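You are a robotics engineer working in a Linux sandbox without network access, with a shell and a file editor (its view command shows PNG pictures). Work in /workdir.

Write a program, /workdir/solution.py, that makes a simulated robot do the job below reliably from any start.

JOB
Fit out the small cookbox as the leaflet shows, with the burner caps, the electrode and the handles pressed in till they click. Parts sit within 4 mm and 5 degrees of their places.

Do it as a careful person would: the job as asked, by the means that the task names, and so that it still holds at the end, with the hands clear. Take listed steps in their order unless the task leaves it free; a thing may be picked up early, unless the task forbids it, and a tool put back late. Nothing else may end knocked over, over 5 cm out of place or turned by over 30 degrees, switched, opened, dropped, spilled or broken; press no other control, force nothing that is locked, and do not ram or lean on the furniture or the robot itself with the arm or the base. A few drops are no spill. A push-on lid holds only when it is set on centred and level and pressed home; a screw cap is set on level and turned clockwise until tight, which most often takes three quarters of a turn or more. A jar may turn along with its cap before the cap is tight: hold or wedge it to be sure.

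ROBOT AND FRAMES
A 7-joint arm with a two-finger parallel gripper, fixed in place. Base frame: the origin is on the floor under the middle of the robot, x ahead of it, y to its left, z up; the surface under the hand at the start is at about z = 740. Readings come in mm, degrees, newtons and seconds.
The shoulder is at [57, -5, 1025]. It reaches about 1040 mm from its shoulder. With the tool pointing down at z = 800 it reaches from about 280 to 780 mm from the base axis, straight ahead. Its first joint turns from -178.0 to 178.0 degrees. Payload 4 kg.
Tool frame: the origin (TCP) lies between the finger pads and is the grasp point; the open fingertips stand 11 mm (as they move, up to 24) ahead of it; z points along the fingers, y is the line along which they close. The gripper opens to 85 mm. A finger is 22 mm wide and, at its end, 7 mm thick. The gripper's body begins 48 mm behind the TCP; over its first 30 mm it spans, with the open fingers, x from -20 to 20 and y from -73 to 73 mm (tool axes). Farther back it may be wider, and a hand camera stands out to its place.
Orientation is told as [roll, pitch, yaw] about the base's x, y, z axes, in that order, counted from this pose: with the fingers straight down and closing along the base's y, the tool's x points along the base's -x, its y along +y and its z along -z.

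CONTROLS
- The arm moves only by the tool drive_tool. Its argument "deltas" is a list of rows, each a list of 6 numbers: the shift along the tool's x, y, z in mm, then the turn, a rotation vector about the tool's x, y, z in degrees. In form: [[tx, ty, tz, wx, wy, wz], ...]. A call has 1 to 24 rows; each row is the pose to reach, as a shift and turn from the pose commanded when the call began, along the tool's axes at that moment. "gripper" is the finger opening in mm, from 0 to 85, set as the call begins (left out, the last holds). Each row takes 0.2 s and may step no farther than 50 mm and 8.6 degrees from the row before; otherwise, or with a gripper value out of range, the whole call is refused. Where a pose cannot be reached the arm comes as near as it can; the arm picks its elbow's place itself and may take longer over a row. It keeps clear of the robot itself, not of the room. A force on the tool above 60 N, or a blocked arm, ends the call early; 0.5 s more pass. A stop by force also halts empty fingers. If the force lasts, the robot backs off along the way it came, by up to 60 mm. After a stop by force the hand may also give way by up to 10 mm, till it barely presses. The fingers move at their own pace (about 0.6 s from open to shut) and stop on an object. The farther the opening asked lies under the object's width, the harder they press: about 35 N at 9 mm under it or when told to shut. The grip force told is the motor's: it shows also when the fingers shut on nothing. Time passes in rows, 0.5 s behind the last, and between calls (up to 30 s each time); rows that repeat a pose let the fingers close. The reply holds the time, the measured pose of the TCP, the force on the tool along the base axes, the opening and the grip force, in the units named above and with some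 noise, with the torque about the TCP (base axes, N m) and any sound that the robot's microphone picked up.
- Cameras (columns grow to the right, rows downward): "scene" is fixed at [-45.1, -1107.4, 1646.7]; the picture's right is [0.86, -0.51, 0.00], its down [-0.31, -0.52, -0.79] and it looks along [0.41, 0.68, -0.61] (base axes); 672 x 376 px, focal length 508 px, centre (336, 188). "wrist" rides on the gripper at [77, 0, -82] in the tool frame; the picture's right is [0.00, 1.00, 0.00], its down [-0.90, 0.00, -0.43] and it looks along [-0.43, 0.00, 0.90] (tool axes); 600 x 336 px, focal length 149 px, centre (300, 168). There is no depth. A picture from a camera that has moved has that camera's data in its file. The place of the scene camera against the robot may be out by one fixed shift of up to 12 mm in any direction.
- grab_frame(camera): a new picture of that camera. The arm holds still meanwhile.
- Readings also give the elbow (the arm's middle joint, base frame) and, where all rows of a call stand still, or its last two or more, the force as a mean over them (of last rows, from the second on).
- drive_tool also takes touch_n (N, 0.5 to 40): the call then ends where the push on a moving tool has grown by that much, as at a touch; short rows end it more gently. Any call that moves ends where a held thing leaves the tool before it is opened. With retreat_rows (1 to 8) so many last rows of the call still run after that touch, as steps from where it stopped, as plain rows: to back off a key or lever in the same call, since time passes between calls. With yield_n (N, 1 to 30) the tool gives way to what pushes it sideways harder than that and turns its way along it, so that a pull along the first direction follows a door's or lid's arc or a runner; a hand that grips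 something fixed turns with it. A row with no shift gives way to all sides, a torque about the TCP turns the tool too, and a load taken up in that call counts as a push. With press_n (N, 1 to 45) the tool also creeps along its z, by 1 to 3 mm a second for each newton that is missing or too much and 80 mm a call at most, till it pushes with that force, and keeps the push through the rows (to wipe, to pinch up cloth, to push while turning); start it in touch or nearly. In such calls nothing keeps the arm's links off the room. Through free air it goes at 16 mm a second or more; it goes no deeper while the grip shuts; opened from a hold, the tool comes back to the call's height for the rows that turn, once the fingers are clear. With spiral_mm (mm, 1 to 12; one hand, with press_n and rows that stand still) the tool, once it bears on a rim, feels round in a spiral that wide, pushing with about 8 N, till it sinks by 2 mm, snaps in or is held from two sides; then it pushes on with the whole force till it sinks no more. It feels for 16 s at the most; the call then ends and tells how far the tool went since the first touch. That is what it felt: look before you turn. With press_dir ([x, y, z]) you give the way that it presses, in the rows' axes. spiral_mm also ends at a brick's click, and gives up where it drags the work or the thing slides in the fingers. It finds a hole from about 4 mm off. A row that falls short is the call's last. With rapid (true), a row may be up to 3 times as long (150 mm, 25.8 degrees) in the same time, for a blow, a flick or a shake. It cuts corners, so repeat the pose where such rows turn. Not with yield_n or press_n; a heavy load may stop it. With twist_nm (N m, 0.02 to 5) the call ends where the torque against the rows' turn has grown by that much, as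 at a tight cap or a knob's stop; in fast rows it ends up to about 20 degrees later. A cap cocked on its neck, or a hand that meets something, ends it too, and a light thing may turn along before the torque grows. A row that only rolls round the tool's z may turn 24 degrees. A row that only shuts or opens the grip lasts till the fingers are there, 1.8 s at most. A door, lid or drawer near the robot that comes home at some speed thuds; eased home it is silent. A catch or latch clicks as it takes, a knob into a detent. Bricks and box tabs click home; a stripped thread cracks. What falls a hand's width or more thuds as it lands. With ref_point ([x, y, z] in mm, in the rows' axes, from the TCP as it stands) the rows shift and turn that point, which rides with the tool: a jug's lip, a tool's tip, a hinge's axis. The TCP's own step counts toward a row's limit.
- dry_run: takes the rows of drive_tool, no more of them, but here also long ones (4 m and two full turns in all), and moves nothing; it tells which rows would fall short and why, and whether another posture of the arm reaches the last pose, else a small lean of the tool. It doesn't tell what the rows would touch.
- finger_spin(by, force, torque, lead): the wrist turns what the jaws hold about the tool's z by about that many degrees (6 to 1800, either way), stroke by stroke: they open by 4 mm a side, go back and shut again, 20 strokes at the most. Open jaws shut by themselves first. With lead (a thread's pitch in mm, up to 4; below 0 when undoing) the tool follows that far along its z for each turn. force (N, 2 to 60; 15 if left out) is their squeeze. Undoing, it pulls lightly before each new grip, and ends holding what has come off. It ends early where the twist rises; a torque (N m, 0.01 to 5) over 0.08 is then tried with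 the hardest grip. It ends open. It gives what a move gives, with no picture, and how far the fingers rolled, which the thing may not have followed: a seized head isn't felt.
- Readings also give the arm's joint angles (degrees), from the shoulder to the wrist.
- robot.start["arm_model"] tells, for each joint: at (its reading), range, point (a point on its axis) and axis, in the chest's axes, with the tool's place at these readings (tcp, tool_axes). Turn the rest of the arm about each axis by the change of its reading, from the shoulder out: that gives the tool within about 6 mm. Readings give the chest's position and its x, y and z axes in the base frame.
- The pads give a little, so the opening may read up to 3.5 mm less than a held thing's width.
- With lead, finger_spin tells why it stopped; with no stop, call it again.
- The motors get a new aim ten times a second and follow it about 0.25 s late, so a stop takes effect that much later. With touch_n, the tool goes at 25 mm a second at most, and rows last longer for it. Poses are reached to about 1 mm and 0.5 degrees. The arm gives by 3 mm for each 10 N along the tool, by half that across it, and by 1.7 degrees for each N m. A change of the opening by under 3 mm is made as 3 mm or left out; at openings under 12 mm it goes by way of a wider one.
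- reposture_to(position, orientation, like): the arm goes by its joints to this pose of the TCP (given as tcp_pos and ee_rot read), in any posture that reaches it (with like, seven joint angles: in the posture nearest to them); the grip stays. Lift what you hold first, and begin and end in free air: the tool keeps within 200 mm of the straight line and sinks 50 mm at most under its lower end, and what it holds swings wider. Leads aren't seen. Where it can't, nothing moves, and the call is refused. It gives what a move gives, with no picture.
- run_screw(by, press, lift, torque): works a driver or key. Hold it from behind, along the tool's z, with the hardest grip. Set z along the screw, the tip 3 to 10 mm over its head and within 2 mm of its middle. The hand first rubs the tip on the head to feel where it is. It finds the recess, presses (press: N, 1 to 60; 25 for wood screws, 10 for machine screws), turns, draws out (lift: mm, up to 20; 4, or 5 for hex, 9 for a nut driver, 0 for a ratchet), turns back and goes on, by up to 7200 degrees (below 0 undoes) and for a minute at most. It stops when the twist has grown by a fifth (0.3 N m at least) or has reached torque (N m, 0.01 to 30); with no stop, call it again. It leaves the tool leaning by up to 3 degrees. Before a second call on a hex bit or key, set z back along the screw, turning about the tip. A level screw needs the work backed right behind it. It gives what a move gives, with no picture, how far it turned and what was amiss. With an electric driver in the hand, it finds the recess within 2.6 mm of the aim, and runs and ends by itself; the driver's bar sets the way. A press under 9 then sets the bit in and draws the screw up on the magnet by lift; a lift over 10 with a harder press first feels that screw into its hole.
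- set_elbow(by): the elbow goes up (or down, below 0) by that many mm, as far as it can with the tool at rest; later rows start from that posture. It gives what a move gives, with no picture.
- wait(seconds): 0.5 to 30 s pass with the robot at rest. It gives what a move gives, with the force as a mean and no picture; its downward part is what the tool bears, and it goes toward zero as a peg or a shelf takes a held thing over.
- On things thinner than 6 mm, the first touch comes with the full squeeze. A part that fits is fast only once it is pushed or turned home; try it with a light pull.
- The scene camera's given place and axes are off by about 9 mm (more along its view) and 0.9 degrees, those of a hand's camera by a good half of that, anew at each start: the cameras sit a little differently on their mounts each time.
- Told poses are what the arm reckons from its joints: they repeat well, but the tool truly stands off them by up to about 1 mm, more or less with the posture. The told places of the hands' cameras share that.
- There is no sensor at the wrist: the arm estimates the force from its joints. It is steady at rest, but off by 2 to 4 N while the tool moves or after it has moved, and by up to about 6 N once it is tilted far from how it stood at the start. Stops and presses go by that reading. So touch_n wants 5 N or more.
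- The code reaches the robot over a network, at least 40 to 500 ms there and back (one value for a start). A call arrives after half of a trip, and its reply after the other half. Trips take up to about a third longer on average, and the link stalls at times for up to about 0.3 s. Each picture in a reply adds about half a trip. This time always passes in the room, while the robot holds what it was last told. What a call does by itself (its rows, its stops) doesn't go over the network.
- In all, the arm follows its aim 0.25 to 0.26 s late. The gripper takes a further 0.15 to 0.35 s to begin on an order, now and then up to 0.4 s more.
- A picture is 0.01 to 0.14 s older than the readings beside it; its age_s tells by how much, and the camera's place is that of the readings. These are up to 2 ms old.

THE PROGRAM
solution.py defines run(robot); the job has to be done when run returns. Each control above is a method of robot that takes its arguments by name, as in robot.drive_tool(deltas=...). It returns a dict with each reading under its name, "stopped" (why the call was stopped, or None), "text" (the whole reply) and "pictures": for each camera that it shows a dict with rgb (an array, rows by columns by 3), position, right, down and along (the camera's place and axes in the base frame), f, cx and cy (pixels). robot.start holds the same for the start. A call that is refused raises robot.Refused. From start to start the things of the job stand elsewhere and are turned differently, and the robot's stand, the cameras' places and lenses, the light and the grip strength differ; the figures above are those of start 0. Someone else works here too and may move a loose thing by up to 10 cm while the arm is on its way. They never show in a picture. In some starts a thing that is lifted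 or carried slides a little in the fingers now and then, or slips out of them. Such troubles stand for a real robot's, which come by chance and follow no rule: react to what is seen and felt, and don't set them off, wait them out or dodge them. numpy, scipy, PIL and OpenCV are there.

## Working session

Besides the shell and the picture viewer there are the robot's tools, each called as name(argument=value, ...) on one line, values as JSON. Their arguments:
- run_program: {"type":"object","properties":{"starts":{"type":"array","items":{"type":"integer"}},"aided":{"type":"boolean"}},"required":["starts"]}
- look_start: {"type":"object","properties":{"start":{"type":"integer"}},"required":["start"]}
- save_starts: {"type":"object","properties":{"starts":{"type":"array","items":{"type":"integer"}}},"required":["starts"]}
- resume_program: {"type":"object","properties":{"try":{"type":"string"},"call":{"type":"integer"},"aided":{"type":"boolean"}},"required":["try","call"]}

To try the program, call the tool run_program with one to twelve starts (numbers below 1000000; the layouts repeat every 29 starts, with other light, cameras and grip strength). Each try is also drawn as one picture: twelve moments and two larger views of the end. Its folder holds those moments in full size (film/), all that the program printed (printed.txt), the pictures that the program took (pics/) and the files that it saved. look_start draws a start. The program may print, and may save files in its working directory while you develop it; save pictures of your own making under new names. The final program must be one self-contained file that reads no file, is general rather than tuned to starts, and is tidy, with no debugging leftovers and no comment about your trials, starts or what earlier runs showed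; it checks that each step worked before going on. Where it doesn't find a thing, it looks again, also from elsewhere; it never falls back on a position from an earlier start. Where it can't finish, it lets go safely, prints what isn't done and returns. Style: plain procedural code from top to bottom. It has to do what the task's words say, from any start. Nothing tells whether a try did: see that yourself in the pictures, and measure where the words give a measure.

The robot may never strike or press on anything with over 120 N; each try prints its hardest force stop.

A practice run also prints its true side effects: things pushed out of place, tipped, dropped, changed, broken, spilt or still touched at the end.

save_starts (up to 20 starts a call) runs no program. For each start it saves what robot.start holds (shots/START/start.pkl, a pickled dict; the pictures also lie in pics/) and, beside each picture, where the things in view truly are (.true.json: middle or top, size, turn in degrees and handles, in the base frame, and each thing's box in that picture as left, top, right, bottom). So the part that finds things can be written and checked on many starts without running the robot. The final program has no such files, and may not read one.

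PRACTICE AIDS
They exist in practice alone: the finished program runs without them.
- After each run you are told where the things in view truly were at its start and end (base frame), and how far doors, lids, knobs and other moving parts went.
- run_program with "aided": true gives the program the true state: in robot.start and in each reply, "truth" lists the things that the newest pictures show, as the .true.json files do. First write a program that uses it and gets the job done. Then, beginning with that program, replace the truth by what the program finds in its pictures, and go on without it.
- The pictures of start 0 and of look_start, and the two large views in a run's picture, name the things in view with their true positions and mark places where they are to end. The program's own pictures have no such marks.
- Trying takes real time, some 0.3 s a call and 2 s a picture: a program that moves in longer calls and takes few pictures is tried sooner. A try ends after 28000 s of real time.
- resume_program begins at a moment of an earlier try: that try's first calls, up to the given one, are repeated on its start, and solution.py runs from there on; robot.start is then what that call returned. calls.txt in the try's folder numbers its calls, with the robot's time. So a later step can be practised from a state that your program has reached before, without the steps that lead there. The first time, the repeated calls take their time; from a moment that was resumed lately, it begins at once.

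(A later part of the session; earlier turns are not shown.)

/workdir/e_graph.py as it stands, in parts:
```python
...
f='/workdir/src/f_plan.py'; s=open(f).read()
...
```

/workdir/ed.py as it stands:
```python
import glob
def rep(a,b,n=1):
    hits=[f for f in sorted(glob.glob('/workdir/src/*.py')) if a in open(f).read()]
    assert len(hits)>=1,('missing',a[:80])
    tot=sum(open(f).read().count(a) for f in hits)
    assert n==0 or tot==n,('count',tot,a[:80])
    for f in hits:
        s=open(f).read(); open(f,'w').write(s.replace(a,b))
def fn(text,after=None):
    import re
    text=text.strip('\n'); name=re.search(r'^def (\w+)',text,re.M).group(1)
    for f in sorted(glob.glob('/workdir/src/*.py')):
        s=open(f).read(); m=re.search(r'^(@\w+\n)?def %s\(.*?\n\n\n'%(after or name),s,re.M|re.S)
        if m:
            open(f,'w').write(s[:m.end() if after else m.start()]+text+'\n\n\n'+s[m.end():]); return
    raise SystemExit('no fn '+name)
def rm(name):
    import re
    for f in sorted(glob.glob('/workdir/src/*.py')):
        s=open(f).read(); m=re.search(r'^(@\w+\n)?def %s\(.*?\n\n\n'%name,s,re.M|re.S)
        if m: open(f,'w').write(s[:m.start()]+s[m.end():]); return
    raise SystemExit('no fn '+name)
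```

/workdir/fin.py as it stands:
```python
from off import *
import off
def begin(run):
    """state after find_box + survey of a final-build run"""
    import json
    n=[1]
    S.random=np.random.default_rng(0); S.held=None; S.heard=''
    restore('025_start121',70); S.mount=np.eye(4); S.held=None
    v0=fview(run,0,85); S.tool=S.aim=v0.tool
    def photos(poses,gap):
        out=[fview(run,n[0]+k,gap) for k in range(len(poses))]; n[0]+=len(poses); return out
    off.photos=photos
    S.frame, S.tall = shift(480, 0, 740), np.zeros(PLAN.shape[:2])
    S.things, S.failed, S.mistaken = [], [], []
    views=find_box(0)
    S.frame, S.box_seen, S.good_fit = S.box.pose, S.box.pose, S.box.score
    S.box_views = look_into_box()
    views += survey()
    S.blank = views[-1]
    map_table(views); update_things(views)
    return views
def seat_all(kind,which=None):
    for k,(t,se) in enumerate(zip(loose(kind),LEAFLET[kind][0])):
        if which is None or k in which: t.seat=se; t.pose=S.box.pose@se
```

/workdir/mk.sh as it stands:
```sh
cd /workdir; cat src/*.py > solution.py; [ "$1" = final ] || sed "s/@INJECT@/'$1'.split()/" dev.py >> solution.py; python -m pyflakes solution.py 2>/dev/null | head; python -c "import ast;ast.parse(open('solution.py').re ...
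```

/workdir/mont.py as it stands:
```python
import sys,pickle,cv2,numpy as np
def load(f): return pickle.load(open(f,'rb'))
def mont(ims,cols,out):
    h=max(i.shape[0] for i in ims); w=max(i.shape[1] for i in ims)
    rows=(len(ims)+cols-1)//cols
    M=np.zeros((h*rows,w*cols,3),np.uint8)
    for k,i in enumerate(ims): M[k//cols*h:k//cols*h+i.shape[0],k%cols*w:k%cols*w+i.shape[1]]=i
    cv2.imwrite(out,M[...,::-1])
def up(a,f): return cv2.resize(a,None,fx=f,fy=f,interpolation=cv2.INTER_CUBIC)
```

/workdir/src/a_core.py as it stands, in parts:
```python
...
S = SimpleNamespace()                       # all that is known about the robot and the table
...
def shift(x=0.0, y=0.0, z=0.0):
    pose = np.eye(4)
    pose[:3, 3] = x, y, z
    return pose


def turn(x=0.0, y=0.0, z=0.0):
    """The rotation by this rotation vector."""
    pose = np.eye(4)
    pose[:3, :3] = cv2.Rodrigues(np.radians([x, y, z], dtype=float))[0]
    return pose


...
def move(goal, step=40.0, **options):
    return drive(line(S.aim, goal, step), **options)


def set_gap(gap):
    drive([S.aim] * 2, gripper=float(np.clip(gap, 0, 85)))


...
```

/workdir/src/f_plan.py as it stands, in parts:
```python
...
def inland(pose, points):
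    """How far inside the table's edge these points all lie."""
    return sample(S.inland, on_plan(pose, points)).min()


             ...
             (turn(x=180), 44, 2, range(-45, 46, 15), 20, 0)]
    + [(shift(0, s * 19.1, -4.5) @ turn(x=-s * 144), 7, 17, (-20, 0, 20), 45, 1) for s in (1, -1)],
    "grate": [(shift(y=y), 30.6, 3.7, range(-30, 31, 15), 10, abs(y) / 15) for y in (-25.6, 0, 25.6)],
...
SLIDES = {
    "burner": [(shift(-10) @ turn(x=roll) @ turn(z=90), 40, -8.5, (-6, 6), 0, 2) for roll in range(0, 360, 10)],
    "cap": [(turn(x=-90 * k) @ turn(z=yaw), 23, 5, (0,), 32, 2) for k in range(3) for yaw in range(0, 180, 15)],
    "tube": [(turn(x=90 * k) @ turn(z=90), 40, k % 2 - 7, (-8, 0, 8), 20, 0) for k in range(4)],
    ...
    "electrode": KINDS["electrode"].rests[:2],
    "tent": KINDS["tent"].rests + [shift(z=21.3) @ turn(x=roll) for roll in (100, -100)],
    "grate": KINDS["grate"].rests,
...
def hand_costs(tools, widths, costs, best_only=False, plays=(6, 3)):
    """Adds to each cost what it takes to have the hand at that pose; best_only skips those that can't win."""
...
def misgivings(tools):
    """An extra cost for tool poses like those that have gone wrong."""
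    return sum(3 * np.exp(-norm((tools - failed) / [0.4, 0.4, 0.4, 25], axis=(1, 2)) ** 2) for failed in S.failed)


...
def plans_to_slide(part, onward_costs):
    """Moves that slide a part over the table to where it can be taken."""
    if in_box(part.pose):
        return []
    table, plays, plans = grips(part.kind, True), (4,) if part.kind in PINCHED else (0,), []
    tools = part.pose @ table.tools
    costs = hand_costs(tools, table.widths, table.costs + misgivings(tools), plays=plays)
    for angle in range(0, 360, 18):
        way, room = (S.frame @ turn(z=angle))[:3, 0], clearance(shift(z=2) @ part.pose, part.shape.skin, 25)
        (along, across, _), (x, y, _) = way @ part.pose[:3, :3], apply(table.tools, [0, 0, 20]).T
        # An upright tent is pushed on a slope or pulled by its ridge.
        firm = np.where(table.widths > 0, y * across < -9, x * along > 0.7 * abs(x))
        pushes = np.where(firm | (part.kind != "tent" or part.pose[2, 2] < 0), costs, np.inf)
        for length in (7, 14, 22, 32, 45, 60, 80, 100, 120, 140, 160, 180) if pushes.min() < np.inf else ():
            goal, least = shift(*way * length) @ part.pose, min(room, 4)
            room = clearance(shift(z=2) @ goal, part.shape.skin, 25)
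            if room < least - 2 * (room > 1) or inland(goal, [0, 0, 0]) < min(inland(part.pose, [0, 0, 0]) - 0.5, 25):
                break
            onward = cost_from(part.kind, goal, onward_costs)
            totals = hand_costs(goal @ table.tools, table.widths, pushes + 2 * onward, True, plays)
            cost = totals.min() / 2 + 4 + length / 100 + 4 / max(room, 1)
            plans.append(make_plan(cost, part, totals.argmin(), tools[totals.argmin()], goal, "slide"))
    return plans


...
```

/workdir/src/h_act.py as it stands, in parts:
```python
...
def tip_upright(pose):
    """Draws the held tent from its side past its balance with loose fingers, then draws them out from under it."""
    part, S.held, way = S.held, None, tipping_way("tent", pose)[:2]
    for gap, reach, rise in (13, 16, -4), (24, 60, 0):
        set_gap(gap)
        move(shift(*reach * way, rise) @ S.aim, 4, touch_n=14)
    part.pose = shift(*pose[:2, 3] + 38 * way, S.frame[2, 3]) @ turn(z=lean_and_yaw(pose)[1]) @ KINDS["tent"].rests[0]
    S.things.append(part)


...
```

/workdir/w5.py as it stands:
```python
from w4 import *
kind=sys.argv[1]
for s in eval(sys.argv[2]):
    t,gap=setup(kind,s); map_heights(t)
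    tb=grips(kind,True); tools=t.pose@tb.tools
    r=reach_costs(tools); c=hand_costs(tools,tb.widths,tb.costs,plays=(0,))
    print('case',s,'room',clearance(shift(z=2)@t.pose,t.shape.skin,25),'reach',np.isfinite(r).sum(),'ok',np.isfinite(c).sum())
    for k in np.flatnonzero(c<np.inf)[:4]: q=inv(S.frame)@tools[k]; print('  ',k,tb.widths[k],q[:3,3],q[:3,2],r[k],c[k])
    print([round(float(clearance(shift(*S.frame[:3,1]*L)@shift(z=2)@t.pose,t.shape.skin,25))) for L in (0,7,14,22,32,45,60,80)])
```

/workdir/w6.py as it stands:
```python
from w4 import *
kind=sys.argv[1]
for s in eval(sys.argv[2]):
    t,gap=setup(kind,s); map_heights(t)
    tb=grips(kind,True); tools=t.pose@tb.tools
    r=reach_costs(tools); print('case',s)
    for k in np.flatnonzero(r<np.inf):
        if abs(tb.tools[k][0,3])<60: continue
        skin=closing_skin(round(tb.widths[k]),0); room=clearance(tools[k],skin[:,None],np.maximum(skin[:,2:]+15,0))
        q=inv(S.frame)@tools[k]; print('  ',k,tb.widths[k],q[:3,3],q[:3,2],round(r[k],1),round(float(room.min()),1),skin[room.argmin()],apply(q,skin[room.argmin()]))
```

resume_program(try="033_start111", call=195, aided=true)

```text
start 111: the program ran to its end; ended at 431 s after 22 calls; force stops 0; side effects: none; picture: runs/046_start111/film.png
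truly, at the start (base frame, mm): short burner middle [163.0, 401.0, 759.0], turned -135.0 degrees; small grate middle [689.0, -86.0, 745.0], turned 42.0 degrees; short burner middle [201.0, 440.0, 759.0], turned -135.0 degrees; small grate middle [814.0, 153.0, 745.0], turned 32.0 degrees; short heat tent middle [278.0, 472.0, 752.0], turned -149.0 degrees; short heat tent middle [335.0, 536.0, 752.0], turned 43.0 degrees; short heat tent middle [394.0, 672.0, 752.0], turned -140.0 degrees; crossover tube middle [358.0, 299.0, 747.0], turned -43.0 degrees; burner cap middle [235.0, 321.0, 749.0], turned -122.0 degrees; burner cap middle [579.0, 17.0, 749.0], turned -23.0 degrees; carry handle middle [450.0, 188.0, 757.0], turned 20.0 degrees; carry handle middle [450.0, 110.0, 763.0], turned 45.0 degrees; spark electrode middle [277.0, 342.0, 760.0], turned 11.0 degrees; small cookbox middle [550.0, 325.0, 786.0], turned -45.0 degrees
truly, at the end (base frame, mm): short burner middle [163.0, 401.0, 759.0], turned -135.0 degrees; small grate middle [689.0, -86.0, 745.0], turned 42.0 degrees; short burner middle [200.0, 441.0, 759.0], turned -134.0 degrees; small grate middle [814.0, 153.0, 745.0], turned 32.0 degrees; short heat tent middle [250.0, 484.0, 750.0], turned -115.0 degrees; short heat tent middle [550.0, 325.0, 806.0], turned -45.0 degrees; short heat tent middle [276.0, 600.0, 750.0], turned -11.0 degrees; crossover tube middle [358.0, 299.0, 747.0], turned -43.0 degrees; burner cap middle [235.0, 321.0, 749.0], turned -122.0 degrees; burner cap middle [579.0, 17.0, 749.0], turned -23.0 degrees; carry handle middle [450.0, 188.0, 757.0], turned 20.0 degrees; carry handle middle [450.0, 110.0, 763.0], turned 45.0 degrees; spark electrode middle [277.0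, 342.0, 760.0], turned 11.0 degrees; small cookbox middle [550.0, 325.0, 786.0], turned -45.0 degrees; burners carton middle [475.0, 872.0, 800.0], turned -46.0 degrees
start gap 6.7 tip -0.3 30.3 tent 8.8 21.0 tilt 100 [0.5, 0.0, 1.5]
turned gap 6.7 tip -1.9 41.9 tent 4.8 31.0 tilt 87 [2.2, 1.3, -1.5]
down gap 6.7 tip -2.9 35.0 tent 4.8 24.0 tilt 87 [2.9, -0.4, 0.4]
open gap 6.7 tip -2.9 35.5 tent 4.8 24.0 tilt 87 [2.8, 0.1, 1.5]
step gap 7.0 tip -1.3 34.2 tent 5.7 23.0 tilt 87 [1.6, 1.1, 5.7]
open gap 10.0 tip -1.4 33.9 tent -3.5 10.0 tilt 146 [2.2, -0.3, 1.4]
step gap 10.0 tip 11.6 28.9 tent -3.5 10.0 tilt 146 [1.4, -0.2, -0.4]
open gap 14.1 tip 11.5 29.1 tent -3.5 10.0 tilt 146 [1.3, -0.2, -0.4]
step gap 14.1 tip 23.2 27.0 tent -3.5 10.0 tilt 146 [2.2, -1.0, -0.1]
open gap 20.0 tip 23.1 27.2 tent -3.5 10.0 tilt 146 [2.2, -1.0, 0.0]
step gap 20.0 tip 75.5 26.4 tent -3.5 10.0 tilt 146 [2.5, -1.1, -0.5]
```

```bash
cd /workdir && python - <<'E'
import cv2,glob,numpy as np
from mont import mont
ims=[]
for run,ns in (('046_start111',(5,6)),('043_start111',(5,)),('045_start128',(5,6,7))):
    F=sorted(glob.glob(f'runs/{run}/pics/*_wrist.png'),key=lambda f:int(f.split('/')[-1].split('_')[0])); print(len(F))
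    for n in ns:
        a=cv2.imread(F[n])[...,::-1]; a=np.uint8(255*(a/255)**0.55); ims.append(a.copy())
mont(ims,3,'v/a.png')
E
```

```text
11
10
9
```

View /workdir/v/a.png

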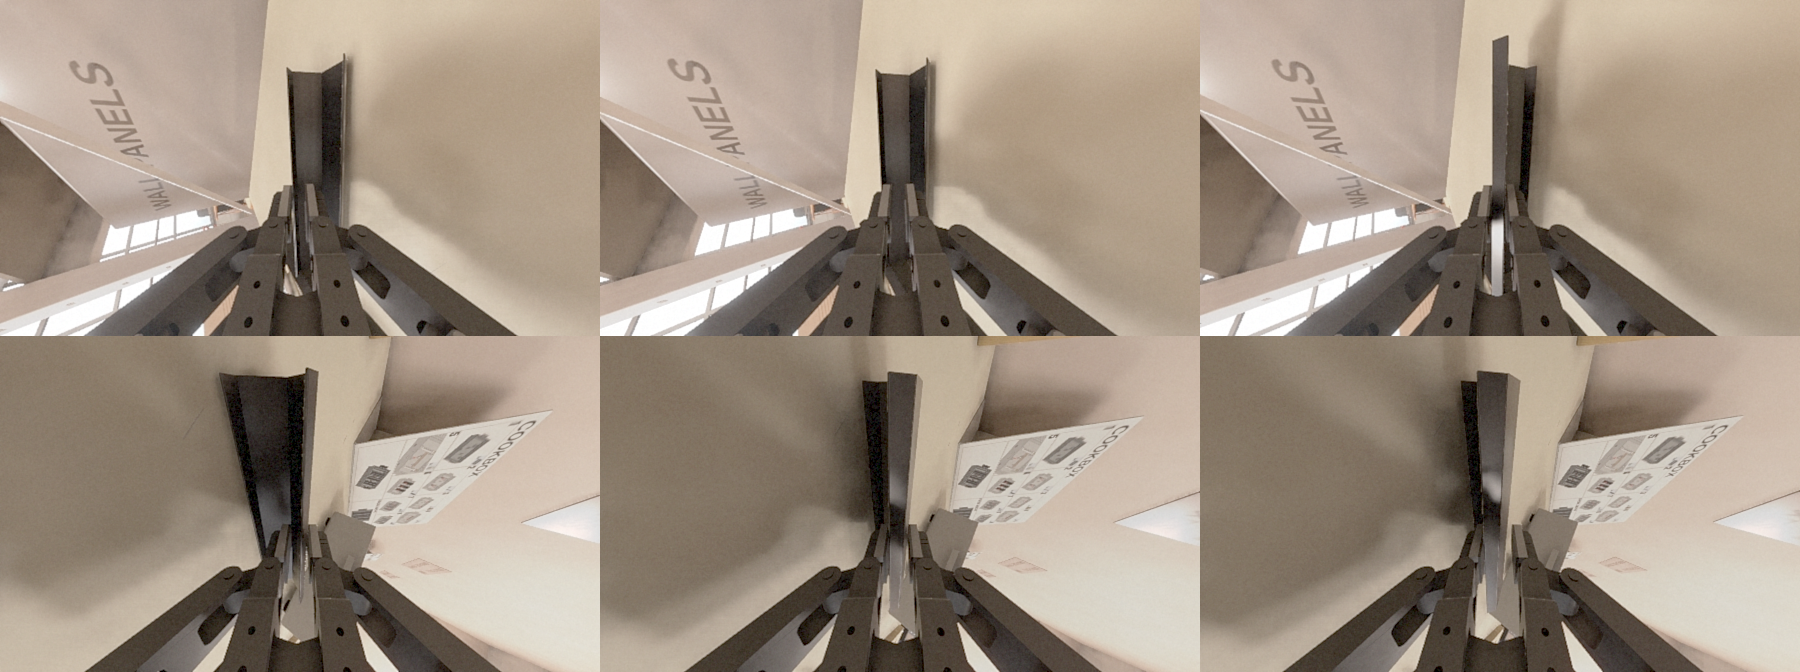

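```bash
cd /workdir && python - <<'E'
from ed import *
rep('[shift(z=21.3) @ turn(x=roll) for roll in (100, -100)]','[shift(z=22.4) @ turn(x=roll) for roll in (87, -87)]')
rep('turn(x=-s * 144), 7, 17, (-20, 0, 20), 45, 1)','turn(x=-s * 143), 7, 19.5, (-20, 0, 20), 45, 1)')
rep('''    for gap, reach, rise in (13, 16, -4), (24, 60, 0):
        set_gap(gap)
        move(shift(*reach * way, rise) @ S.aim, 4, touch_n=14)
    part.pose = shift(*pose[:2, 3] + 38 * way''','''    move(shift(z=-4) @ S.aim)
    for gap, reach, rise in (10, 14, -2), (15, 14, -2), (20, 50, 0):
        set_gap(gap)
        move(shift(*reach * way, rise) @ S.aim, 4, touch_n=14)
    part.pose = shift(*pose[:2, 3] + 38 * way''')
E
export OMP_NUM_THREADS=1 OPENBLAS_NUM_THREADS=1; cp w4.txt w4a.txt; timeout 500 python w4.py tent "range(100)" > w4.txt; wc -l w4.txt; grep -E "None|\*" w4.txt; paste <(grep -e '-0.8]' w4a.txt | sed 's/.*\] //') <(grep -e '-0.8]' w4.txt| sed 's/.*\] //') | head -20
```

```text
100 w4.txt
('tent', 8) 7 [48.0, 164.0] -1 [0.0, 0.6, -0.8] None 1
('tent', 20) 6 [-33.0, 177.0] -4 [0.0, -0.6, -0.8] None 1
('tent', 52) 5 [-22.0, 174.0] -4 [0.0, 0.0, 1.0] None 1
('tent', 62) 5 [-43.0, 172.0] -1 [-0.0, -0.6, -0.8] ('lay*', 3) 4
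('tent', 64) 16 [51.0, 184.0] -3 [0.0, -0.6, -0.8] None 1
('tent', 66) 4 [-49.0, 172.0] -174 [0.0, -0.0, 1.0] None 1
('tent', 69) 5 [-8.0, 172.0] -1 [-0.0, -0.6, -0.8] None 1
('tent', 70) 5 [-31.0, 168.0] 0 [0.0, 0.0, 1.0] ('lay*', 3) 2
('tent', 72) 3 [43.0, 172.0] 4 [-0.0, -0.0, 1.0] None 1
('slide', 23) 4	('slide', 24) 3
('slide', 31) 3	('slide', 32) 2
('lay', 16) 2	('lay', 17) 2
('lay', 16) 1	('lay', 18) 1
None 1	None 1
('lay', 16) 2	('lay', 18) 2
('lay', 16) 1	('lay', 17) 1
('lay', 16) 1	('lay', 17) 1
('lay', 16) 1	('lay', 17) 1
('slide', 23) 2	('slide', 24) 2
None 1	None 1
('lay', 16) 1	('lay', 17) 1
('lay', 20) 1	('lay', 21) 1
('lay', 19) 1	('lay', 21) 2
('lay', 16) 1	('lay', 18) 1
('lay', 16) 1	('lay', 17) 1
('lay', 17) 1	('lay', 19) 1
('lay', 17) 1	('lay', 18) 1
('slide', 22) 2	('slide', 23) 2
('slide', 21) 2	('slide', 22) 2
```

```bash
cd /workdir && sed -i 's/if abs(tb.tools\[k\]\[0,3\])<60: continue/if abs(tb.tools[k][0,3])<60 or tb.widths[k]==0 or abs((inv(S.frame)@tools[k])[0,3])<70 or (inv(S.frame)@tools[k])[1,2]>0.05 or (inv(S.frame)@tools[k])[1,0]<0: continue/' w6.py && python w6.py tent "[52,66]"
```

```text
case 52
   1 25 [-90.92 197.35  40.8 ] [ 0.  0. -1.] 0.2 10.0 [-13.5   52.78 -42.28] [-39.06 180.63  83.08]
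   57 25 [-93.32 158.43  40.8 ] [ 0.  0. -1.] 0.2 -36.8 [-19.5  20.  -14.4] [-74.56 137.73  55.2 ]
   59 25 [-93.06 162.63  41.72] [-0.01 -0.21 -0.98] 0.2 4.0 [-19.5  20.  -14.4] [-74.09 145.35  59.86]
   61 25 [-92.79 166.94  41.75] [-0.03 -0.41 -0.91] 0.4 6.0 [-11.  -12.5  24.1] [-106.49  147.9    24.21]
   63 25 [-92.53 171.16  40.87] [-0.04 -0.59 -0.81] 0.9 6.0 [-11.  -12.5  24.1] [-106.43  148.91   27.85]
   113 25 [-91.32 190.86  45.3 ] [ 0.  0. -1.] 0.2 10.0 [-13.5   49.57 -41.22] [-42.67 174.34  86.52]
   169 25 [-92.92 164.91  45.3 ] [ 0.  0. -1.] 0.2 4.0 [-19.5   10.84 -46.91] [-83.29 144.78  92.21]
   171 25 [-92.66 169.12  46.22] [-0.01 -0.21 -0.98] 0.2 6.0 [ -1.23  49.92 -36.49] [-42.44 172.42  82.16]
   173 25 [-92.39 173.43  46.25] [-0.03 -0.41 -0.91] 0.4 10.0 [-11.  -12.5  24.1] [-106.09  154.39   28.71]
   175 25 [-92.13 177.65  45.37] [-0.04 -0.59 -0.81] 0.9 10.0 [-11.  -12.5  24.1] [-106.03  155.4    32.35]
case 66
   48 25 [-117.02  145.29   40.8 ] [-0. -0. -1.] 0.3 -74.8 [-11.   20.   24.1] [-95.98 136.45  16.7 ]
   50 25 [-117.47  149.48   41.72] [ 0.02 -0.21 -0.98] 0.3 -72.2 [-8.8 20.  24.1] [-96.15 138.04  19.98]
   52 25 [-117.92  153.78   41.75] [ 0.04 -0.4  -0.91] 0.5 -68.8 [-8.8 20.  24.1] [-96.16 138.13  23.31]
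   54 25 [-118.36  157.98   40.87] [ 0.06 -0.58 -0.81] 0.9 -65.0 [-8.8 20.  24.1] [-96.24 138.92  26.55]
   104 25 [-121.12  184.08   40.8 ] [-0. -0. -1.] 0.3 10.9 [-31.43  12.78 -62.25] [-105.11  154.16  103.05]
   160 25 [-117.71  151.76   45.3 ] [-0. -0. -1.] 0.3 -21.3 [-19.5  20.  -14.4] [-95.77 134.46  59.7 ]
   162 25 [-118.15  155.95   46.22] [ 0.02 -0.21 -0.98] 0.3 2.0 [-19.5   14.29 -22.26] [-102.42  143.08   72.05]
   164 25 [-118.6   160.24   46.25] [ 0.04 -0.4  -0.91] 0.5 2.0 [-11.   12.5  24.1] [-104.09  141.81   28.71]
   166 25 [-119.05  164.45   45.37] [ 0.06 -0.58 -0.81] 0.9 2.0 [-11.   12.5  24.1] [-104.19  142.82   32.35]
   216 25 [-120.44  177.61   45.3 ] [-0. -0. -1.] 0.3 11.6 [-26.25   3.5  -58.5 ] [-114.2   151.87  103.8 ]
```

```bash
cd /workdir && python - <<'E'
from ed import *
rep('''            if room < least - 2 * (room > 1) or inland(goal, [0, 0, 0]) < min(inland(part.pose, [0, 0, 0]) - 0.5, 25):
''','''            if room < least - 2 * (abs(room) > 1) or inland(goal, [0, 0, 0]) < from_edge:
''')
rep('''    costs = hand_costs(tools, table.widths, table.costs + misgivings(tools), plays=plays)
''','''    costs = hand_costs(tools, table.widths, table.costs + misgivings(tools), plays=plays)
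    from_edge = min(inland(part.pose, [0, 0, 0]) - 0.5, 25)
''')
E
export OMP_NUM_THREADS=1 OPENBLAS_NUM_THREADS=1; timeout 570 python w4.py tent,burner "range(80)" > w4.txt; wc -l w4.txt; grep -E "None|\*" w4.txt
```

```text
160 w4.txt
('tent', 8) 7 [48.0, 164.0] -1 [0.0, 0.6, -0.8] None 1
('tent', 20) 6 [-33.0, 177.0] -4 [0.0, -0.6, -0.8] None 1
('tent', 62) 5 [-43.0, 172.0] -1 [-0.0, -0.6, -0.8] ('lay*', 3) 4
('tent', 64) 16 [51.0, 184.0] -3 [0.0, -0.6, -0.8] None 1
('tent', 69) 5 [-8.0, 172.0] -1 [-0.0, -0.6, -0.8] None 1
('tent', 72) 3 [43.0, 172.0] 4 [-0.0, -0.0, 1.0] None 1
('burner', 5) 5 [-48.0, 165.0] -8 [-0.0, 0.6, -0.8] ('lay*', 3) 3
('burner', 13) 1 [-44.0, 157.0] -5 [-0.0, -0.6, -0.8] ('lay*', 3) 3
('burner', 15) 9 [-46.0, 165.0] 3 [-0.0, 0.6, -0.8] ('lay*', 13) 4
('burner', 18) 0 [-24.0, 157.0] -5 [-0.0, 0.6, 0.8] ('lay*', 4) 4
('burner', 20) 7 [-22.0, 162.0] 3 [-0.0, 0.0, 1.0] ('lay*', 4) 4
('burner', 21) 6 [73.0, 158.0] -6 [-0.0, -0.6, 0.8] ('lay*', 6) 4
('burner', 30) 5 [-9.0, 163.0] 5 [-0.0, -0.6, 0.8] ('lay*', 4) 3
('burner', 33) 0 [-12.0, 159.0] 5 [-0.0, 0.6, 0.8] None 3
('burner', 41) 2 [-4.0, 161.0] -6 [-0.0, -0.6, -0.8] None 3
('burner', 50) 5 [4.0, 160.0] -4 [-0.0, -0.6, 0.8] None 3
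('burner', 61) 0 [31.0, 158.0] -6 [-0.0, 0.6, -0.8] ('lay*', 6) 3
('burner', 63) 5 [22.0, 169.0] 8 [-0.0, 0.0, 1.0] ('lay*', 7) 3
('burner', 65) 3 [-113.0, 151.0] 6 [-0.0, 0.6, -0.8] ('lay*', 5) 5
('burner', 67) 8 [-29.0, 159.0] 0 [-0.0, 0.6, -0.8] ('lay*', 8) 5
('burner', 69) 0 [17.0, 168.0] -13 [-0.0, -0.6, -0.8] ('lay*', 6) 3
('burner', 70) 6 [-8.0, 161.0] -3 [-0.0, -0.6, -0.8] ('lay*', 4) 3
('burner', 71) 4 [-5.0, 171.0] 11 [-0.0, 0.0, 1.0] ('lay*', 8) 3
('burner', 75) 11 [19.0, 171.0] 6 [-0.0, 0.6, -0.8] ('lay*', 3) 4
('burner', 79) 6 [54.0, 163.0] 4 [-0.0, 0.6, 0.8] ('lay*', 6) 3
```

```bash
cd /workdir && python - <<'E'
from ed import *
rep('''    "burner": [(shift(-10) @ turn(x=roll) @ turn(z=90), 40, -8.5, (-6, 6), 0, 2) for roll in range(0, 360, 10)],
''','''    "burner": [(shift(x) @ turn(x=roll) @ turn(z=90), width, depth, (-6, 6), 0, abs(x) / 5)
               for x, width, depth in ((-10, 40, -8.5), (30, 16, -8.5), (-69, 8, -11.4)) for roll in range(0, 360, 10)],
''')
E
export OMP_NUM_THREADS=1 OPENBLAS_NUM_THREADS=1; timeout 570 python w4.py burner "[5,13,15,18,20,21,30,33,41,50,61,63,65,67,69,70,71,75,79]"; python w5.py burner "[5,13,20,30,33,63]"
```

```text
('burner', 5) 5 [-48.0, 165.0] -8 [-0.0, 0.6, -0.8] ('slide', 38) 32
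('burner', 13) 1 [-44.0, 157.0] -5 [-0.0, -0.6, -0.8] ('slide', 32) 26
('burner', 15) 9 [-46.0, 165.0] 3 [-0.0, 0.6, -0.8] ('slide', 37) 27
('burner', 18) 0 [-24.0, 157.0] -5 [-0.0, 0.6, 0.8] ('slide', 14) 27
('burner', 20) 7 [-22.0, 162.0] 3 [-0.0, 0.0, 1.0] ('slide', 19) 41
('burner', 21) 6 [73.0, 158.0] -6 [-0.0, -0.6, 0.8] ('lay*', 6) 3
('burner', 30) 5 [-9.0, 163.0] 5 [-0.0, -0.6, 0.8] ('slide', 19) 23
('burner', 33) 0 [-12.0, 159.0] 5 [-0.0, 0.6, 0.8] ('slide', 20) 32
('burner', 41) 2 [-4.0, 161.0] -6 [-0.0, -0.6, -0.8] ('slide', 32) 32
('burner', 50) 5 [4.0, 160.0] -4 [-0.0, -0.6, 0.8] ('slide', 14) 27
('burner', 61) 0 [31.0, 158.0] -6 [-0.0, 0.6, -0.8] ('slide', 43) 19
('burner', 63) 5 [22.0, 169.0] 8 [-0.0, 0.0, 1.0] ('slide', 16) 31
('burner', 65) 3 [-113.0, 151.0] 6 [-0.0, 0.6, -0.8] ('slide', 27) 22
('burner', 67) 8 [-29.0, 159.0] 0 [-0.0, 0.6, -0.8] ('slide', 30) 48
('burner', 69) 0 [17.0, 168.0] -13 [-0.0, -0.6, -0.8] ('slide', 35) 20
('burner', 70) 6 [-8.0, 161.0] -3 [-0.0, -0.6, -0.8] ('slide', 39) 29
('burner', 71) 4 [-5.0, 171.0] 11 [-0.0, 0.0, 1.0] ('slide', 15) 38
('burner', 75) 11 [19.0, 171.0] 6 [-0.0, 0.6, -0.8] ('slide', 36) 37
('burner', 79) 6 [54.0, 163.0] 4 [-0.0, 0.6, 0.8] ('slide', 21) 25
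case 5 room -73.56342042554 reach 140 ok 20
   352 8 [-112.19  199.92   37.4 ] [-0.12 -0.8  -0.59] 2.64033003934066 21.250330036360427
   356 8 [-112.81  195.07   41.43] [-0.11 -0.69 -0.72] 1.9983260065245398 16.58903694417203
   357 8 [-112.81  195.07   41.43] [-0.11 -0.69 -0.72] 1.266627403084628 17.376627400104397
   360 8 [-113.52  189.6    44.56] [-0.09 -0.55 -0.83] 1.465969903619647 15.624811853787499
[-74, -73, -68, -19, -21, -19, -19, -19]
case 13 room -73.8111514613638 reach 140 ok 21
   324 8 [-109.78  189.26   36.5 ] [-0.08 -0.83 -0.56] 2.7726381826680773 17.66098185742921
   328 8 [-110.13  184.52   40.7 ] [-0.07 -0.72 -0.69] 2.101271013769077 16.211271010788845
   330 8 [-109.53  192.84   32.07] [-0.07 -0.72 -0.69] 2.105045167314488 20.715045164334256
   332 8 [-110.55  179.13   44.01] [-0.06 -0.58 -0.81] 1.5403978236671931 15.650397820686962
[-74, -74, -73, -71, -18, -22, -21, -19]
case 20 room -73.68377607398095 reach 156 ok 21
   290 8 [-91.2  165.04  47.33] [-0.01 -0.   -1.  ] 0.389798779067297 15.249798776087065
   291 8 [-91.2  165.04  47.33] [-0.01 -0.   -1.  ] 0.2513825928343331 15.1113825898541
   408 8 [-92.47 187.07  34.59] [ 0.04 -0.87 -0.5 ] 3.4472362014178746 18.307236198437643
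   412 8 [-92.19 182.64  39.12] [ 0.03 -0.77 -0.64] 2.40445629101888 16.514456288038648
[-74, -72, 1, 1, -19, -20, -21, -21]
case 30 room -73.67076725343549 reach 144 ok 14
   288 8 [-78.9  171.86  44.56] [ 0.04 -0.56 -0.83] 1.3673338838434035 15.810667214196506
   289 8 [-78.9  171.86  44.56] [ 0.04 -0.56 -0.83] 0.8266578700849689 15.26999120043807
   290 8 [-79.85 181.77  37.85] [ 0.04 -0.56 -0.83] 1.375761945310496 15.833639072820588
   291 8 [-79.85 181.77  37.85] [ 0.04 -0.56 -0.83] 0.8233136757523343 15.281190803262428
[-74, -72, 0, 4, -9, -18, -19, -7]
case 33 room -73.90088077044663 reach 144 ok 16
   396 8 [-83.03 178.82  36.5 ] [ 0.06 -0.83 -0.56] 2.834336834156116 16.944336831175885
   398 8 [-83.76 185.49  26.55] [ 0.06 -0.83 -0.56] 2.837661206379802 17.20909767750175
   400 8 [-82.56 174.09  40.7 ] [ 0.05 -0.72 -0.69] 2.1478256730755403 16.59115900342864
   402 8 [-83.41 182.39  32.07] [ 0.05 -0.72 -0.69] 2.152731358071093 16.07523135509086
[-74, -73, -70, 2, 10, 1, -20, -21]
case 63 room -75.47502325414428 reach 144 ok 10
   272 16 [ 49.31 189.42  39.18] [ 0.08 -0.64 -0.77] 3.2456186459364385 14.055618642956206
   273 16 [ 49.31 189.42  39.18] [ 0.08 -0.64 -0.77] 2.8106246702322095 13.620624667251978
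   274 16 [ 47.87 198.51  31.47] [ 0.08 -0.64 -0.77] 3.6818814342955695 10.32521476464867
   275 16 [ 47.87 198.51  31.47] [ 0.08 -0.64 -0.77] 3.248104629500976 9.893265200223318
[-75, -75, -71, -10, -11, -9, -17, -20]
```

```bash
cd /workdir && bash mk.sh final && awk 'length>120' solution.py | wc -l && python lint.py; wc -l solution.py; cp solution.py old/final_v3.py; cp -r src old/src_v3; diff old/final_v2.py solution.py
```

```text
1949 solution.py
0
unused top: {'run'}
undefined top s
undefined top x
undefined top y
undefined top z
undefined top yaw
undefined top kind
undefined top count
undefined top colour
undefined top height
undefined top rise
undefined top sure
undefined top rests
undefined top roll
undefined top depth
undefined top handicap
undefined top tip
undefined top across
undefined top width
undefined top k
undefined top lean
undefined top spin
undefined top pitch
S only stored set() only loaded set()
1949 solution.py
1134c1134
<     + [(shift(0, s * 19.1, -4.5) @ turn(x=-s * 144), 7, 17, (-20, 0, 20), 45, 1) for s in (1, -1)],
---
>     + [(shift(0, s * 19.1, -4.5) @ turn(x=-s * 143), 7, 19.5, (-20, 0, 20), 45, 1) for s in (1, -1)],
1146c1146,1147
<     "burner": [(shift(-10) @ turn(x=roll) @ turn(z=90), 40, -8.5, (-6, 6), 0, 2) for roll in range(0, 360, 10)],
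---
>     "burner": [(shift(x) @ turn(x=roll) @ turn(z=90), width, depth, (-6, 6), 0, abs(x) / 5)
>                for x, width, depth in ((-10, 40, -8.5), (30, 16, -8.5), (-69, 8, -11.4)) for roll in range(0, 360, 10)],
1151,1156c1152,1156
<     "tent": [(shift(x, s * 13, 8.8) @ turn(x=s * lean) @ shift(y=s * 6.5) @ turn(z=90),
<               60, 4.5, (0,), 0, (lean + abs(x)) / 18)
<              for s in (1, -1) for x in (-15, 0, 15) for lean in (0, 12, 24, 36)]
<     + [(shift(), 0, -12.3, range(-80, 81, 20), 45, 3)]
<     + [(shift(x, 0, 12.3) @ turn(x=s * 145) @ shift(y=s * 15) @ turn(z=90), 40, -1.6, (0,), 20, abs(x) / 18)
<        for s in (1, -1) for x in (-30, 0, 30)],
---
>     "tent": [(shift(x, s * y, z) @ turn(x=s * (roll + lean)) @ shift(y=s * 6.5) @ turn(z=90),
>               min(60, 95 - abs(x)), 4.5, (0,), 0, handicap + (lean + abs(x)) / 18)
>              for y, z, roll, handicap in ((13, 8.8, 0, 0), (6.5, 13.3, 0, 4), (12, -4.7, 145, 0))
>              for s in (1, -1) for x in (-70, -40, -15, 0, 15, 40, 70) for lean in (0, 12, 24, 36)]
>     + [(shift(), 0, -12.3, range(-80, 81, 20), 45, 3)],
1171c1171
<     "tent": KINDS["tent"].rests + [shift(z=21.3) @ turn(x=roll) for roll in (100, -100)],
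---
>     "tent": KINDS["tent"].rests + [shift(z=22.4) @ turn(x=roll) for roll in (87, -87)],
1362a1363
>     from_edge = min(inland(part.pose, [0, 0, 0]) - 0.5, 25)
1372c1373
<             if room < least - 2 * (room > 1) or inland(goal, [0, 0, 0]) < min(inland(part.pose, [0, 0, 0]) - 0.5, 25):
---
>             if room < least - 2 * (abs(room) > 1) or inland(goal, [0, 0, 0]) < from_edge:
1764c1765,1766
<     for gap, reach, rise in (13, 16, -4), (24, 60, 0):
---
>     move(shift(z=-4) @ S.aim)
>     for gap, reach, rise in (10, 14, -2), (15, 14, -2), (20, 50, 0):
```

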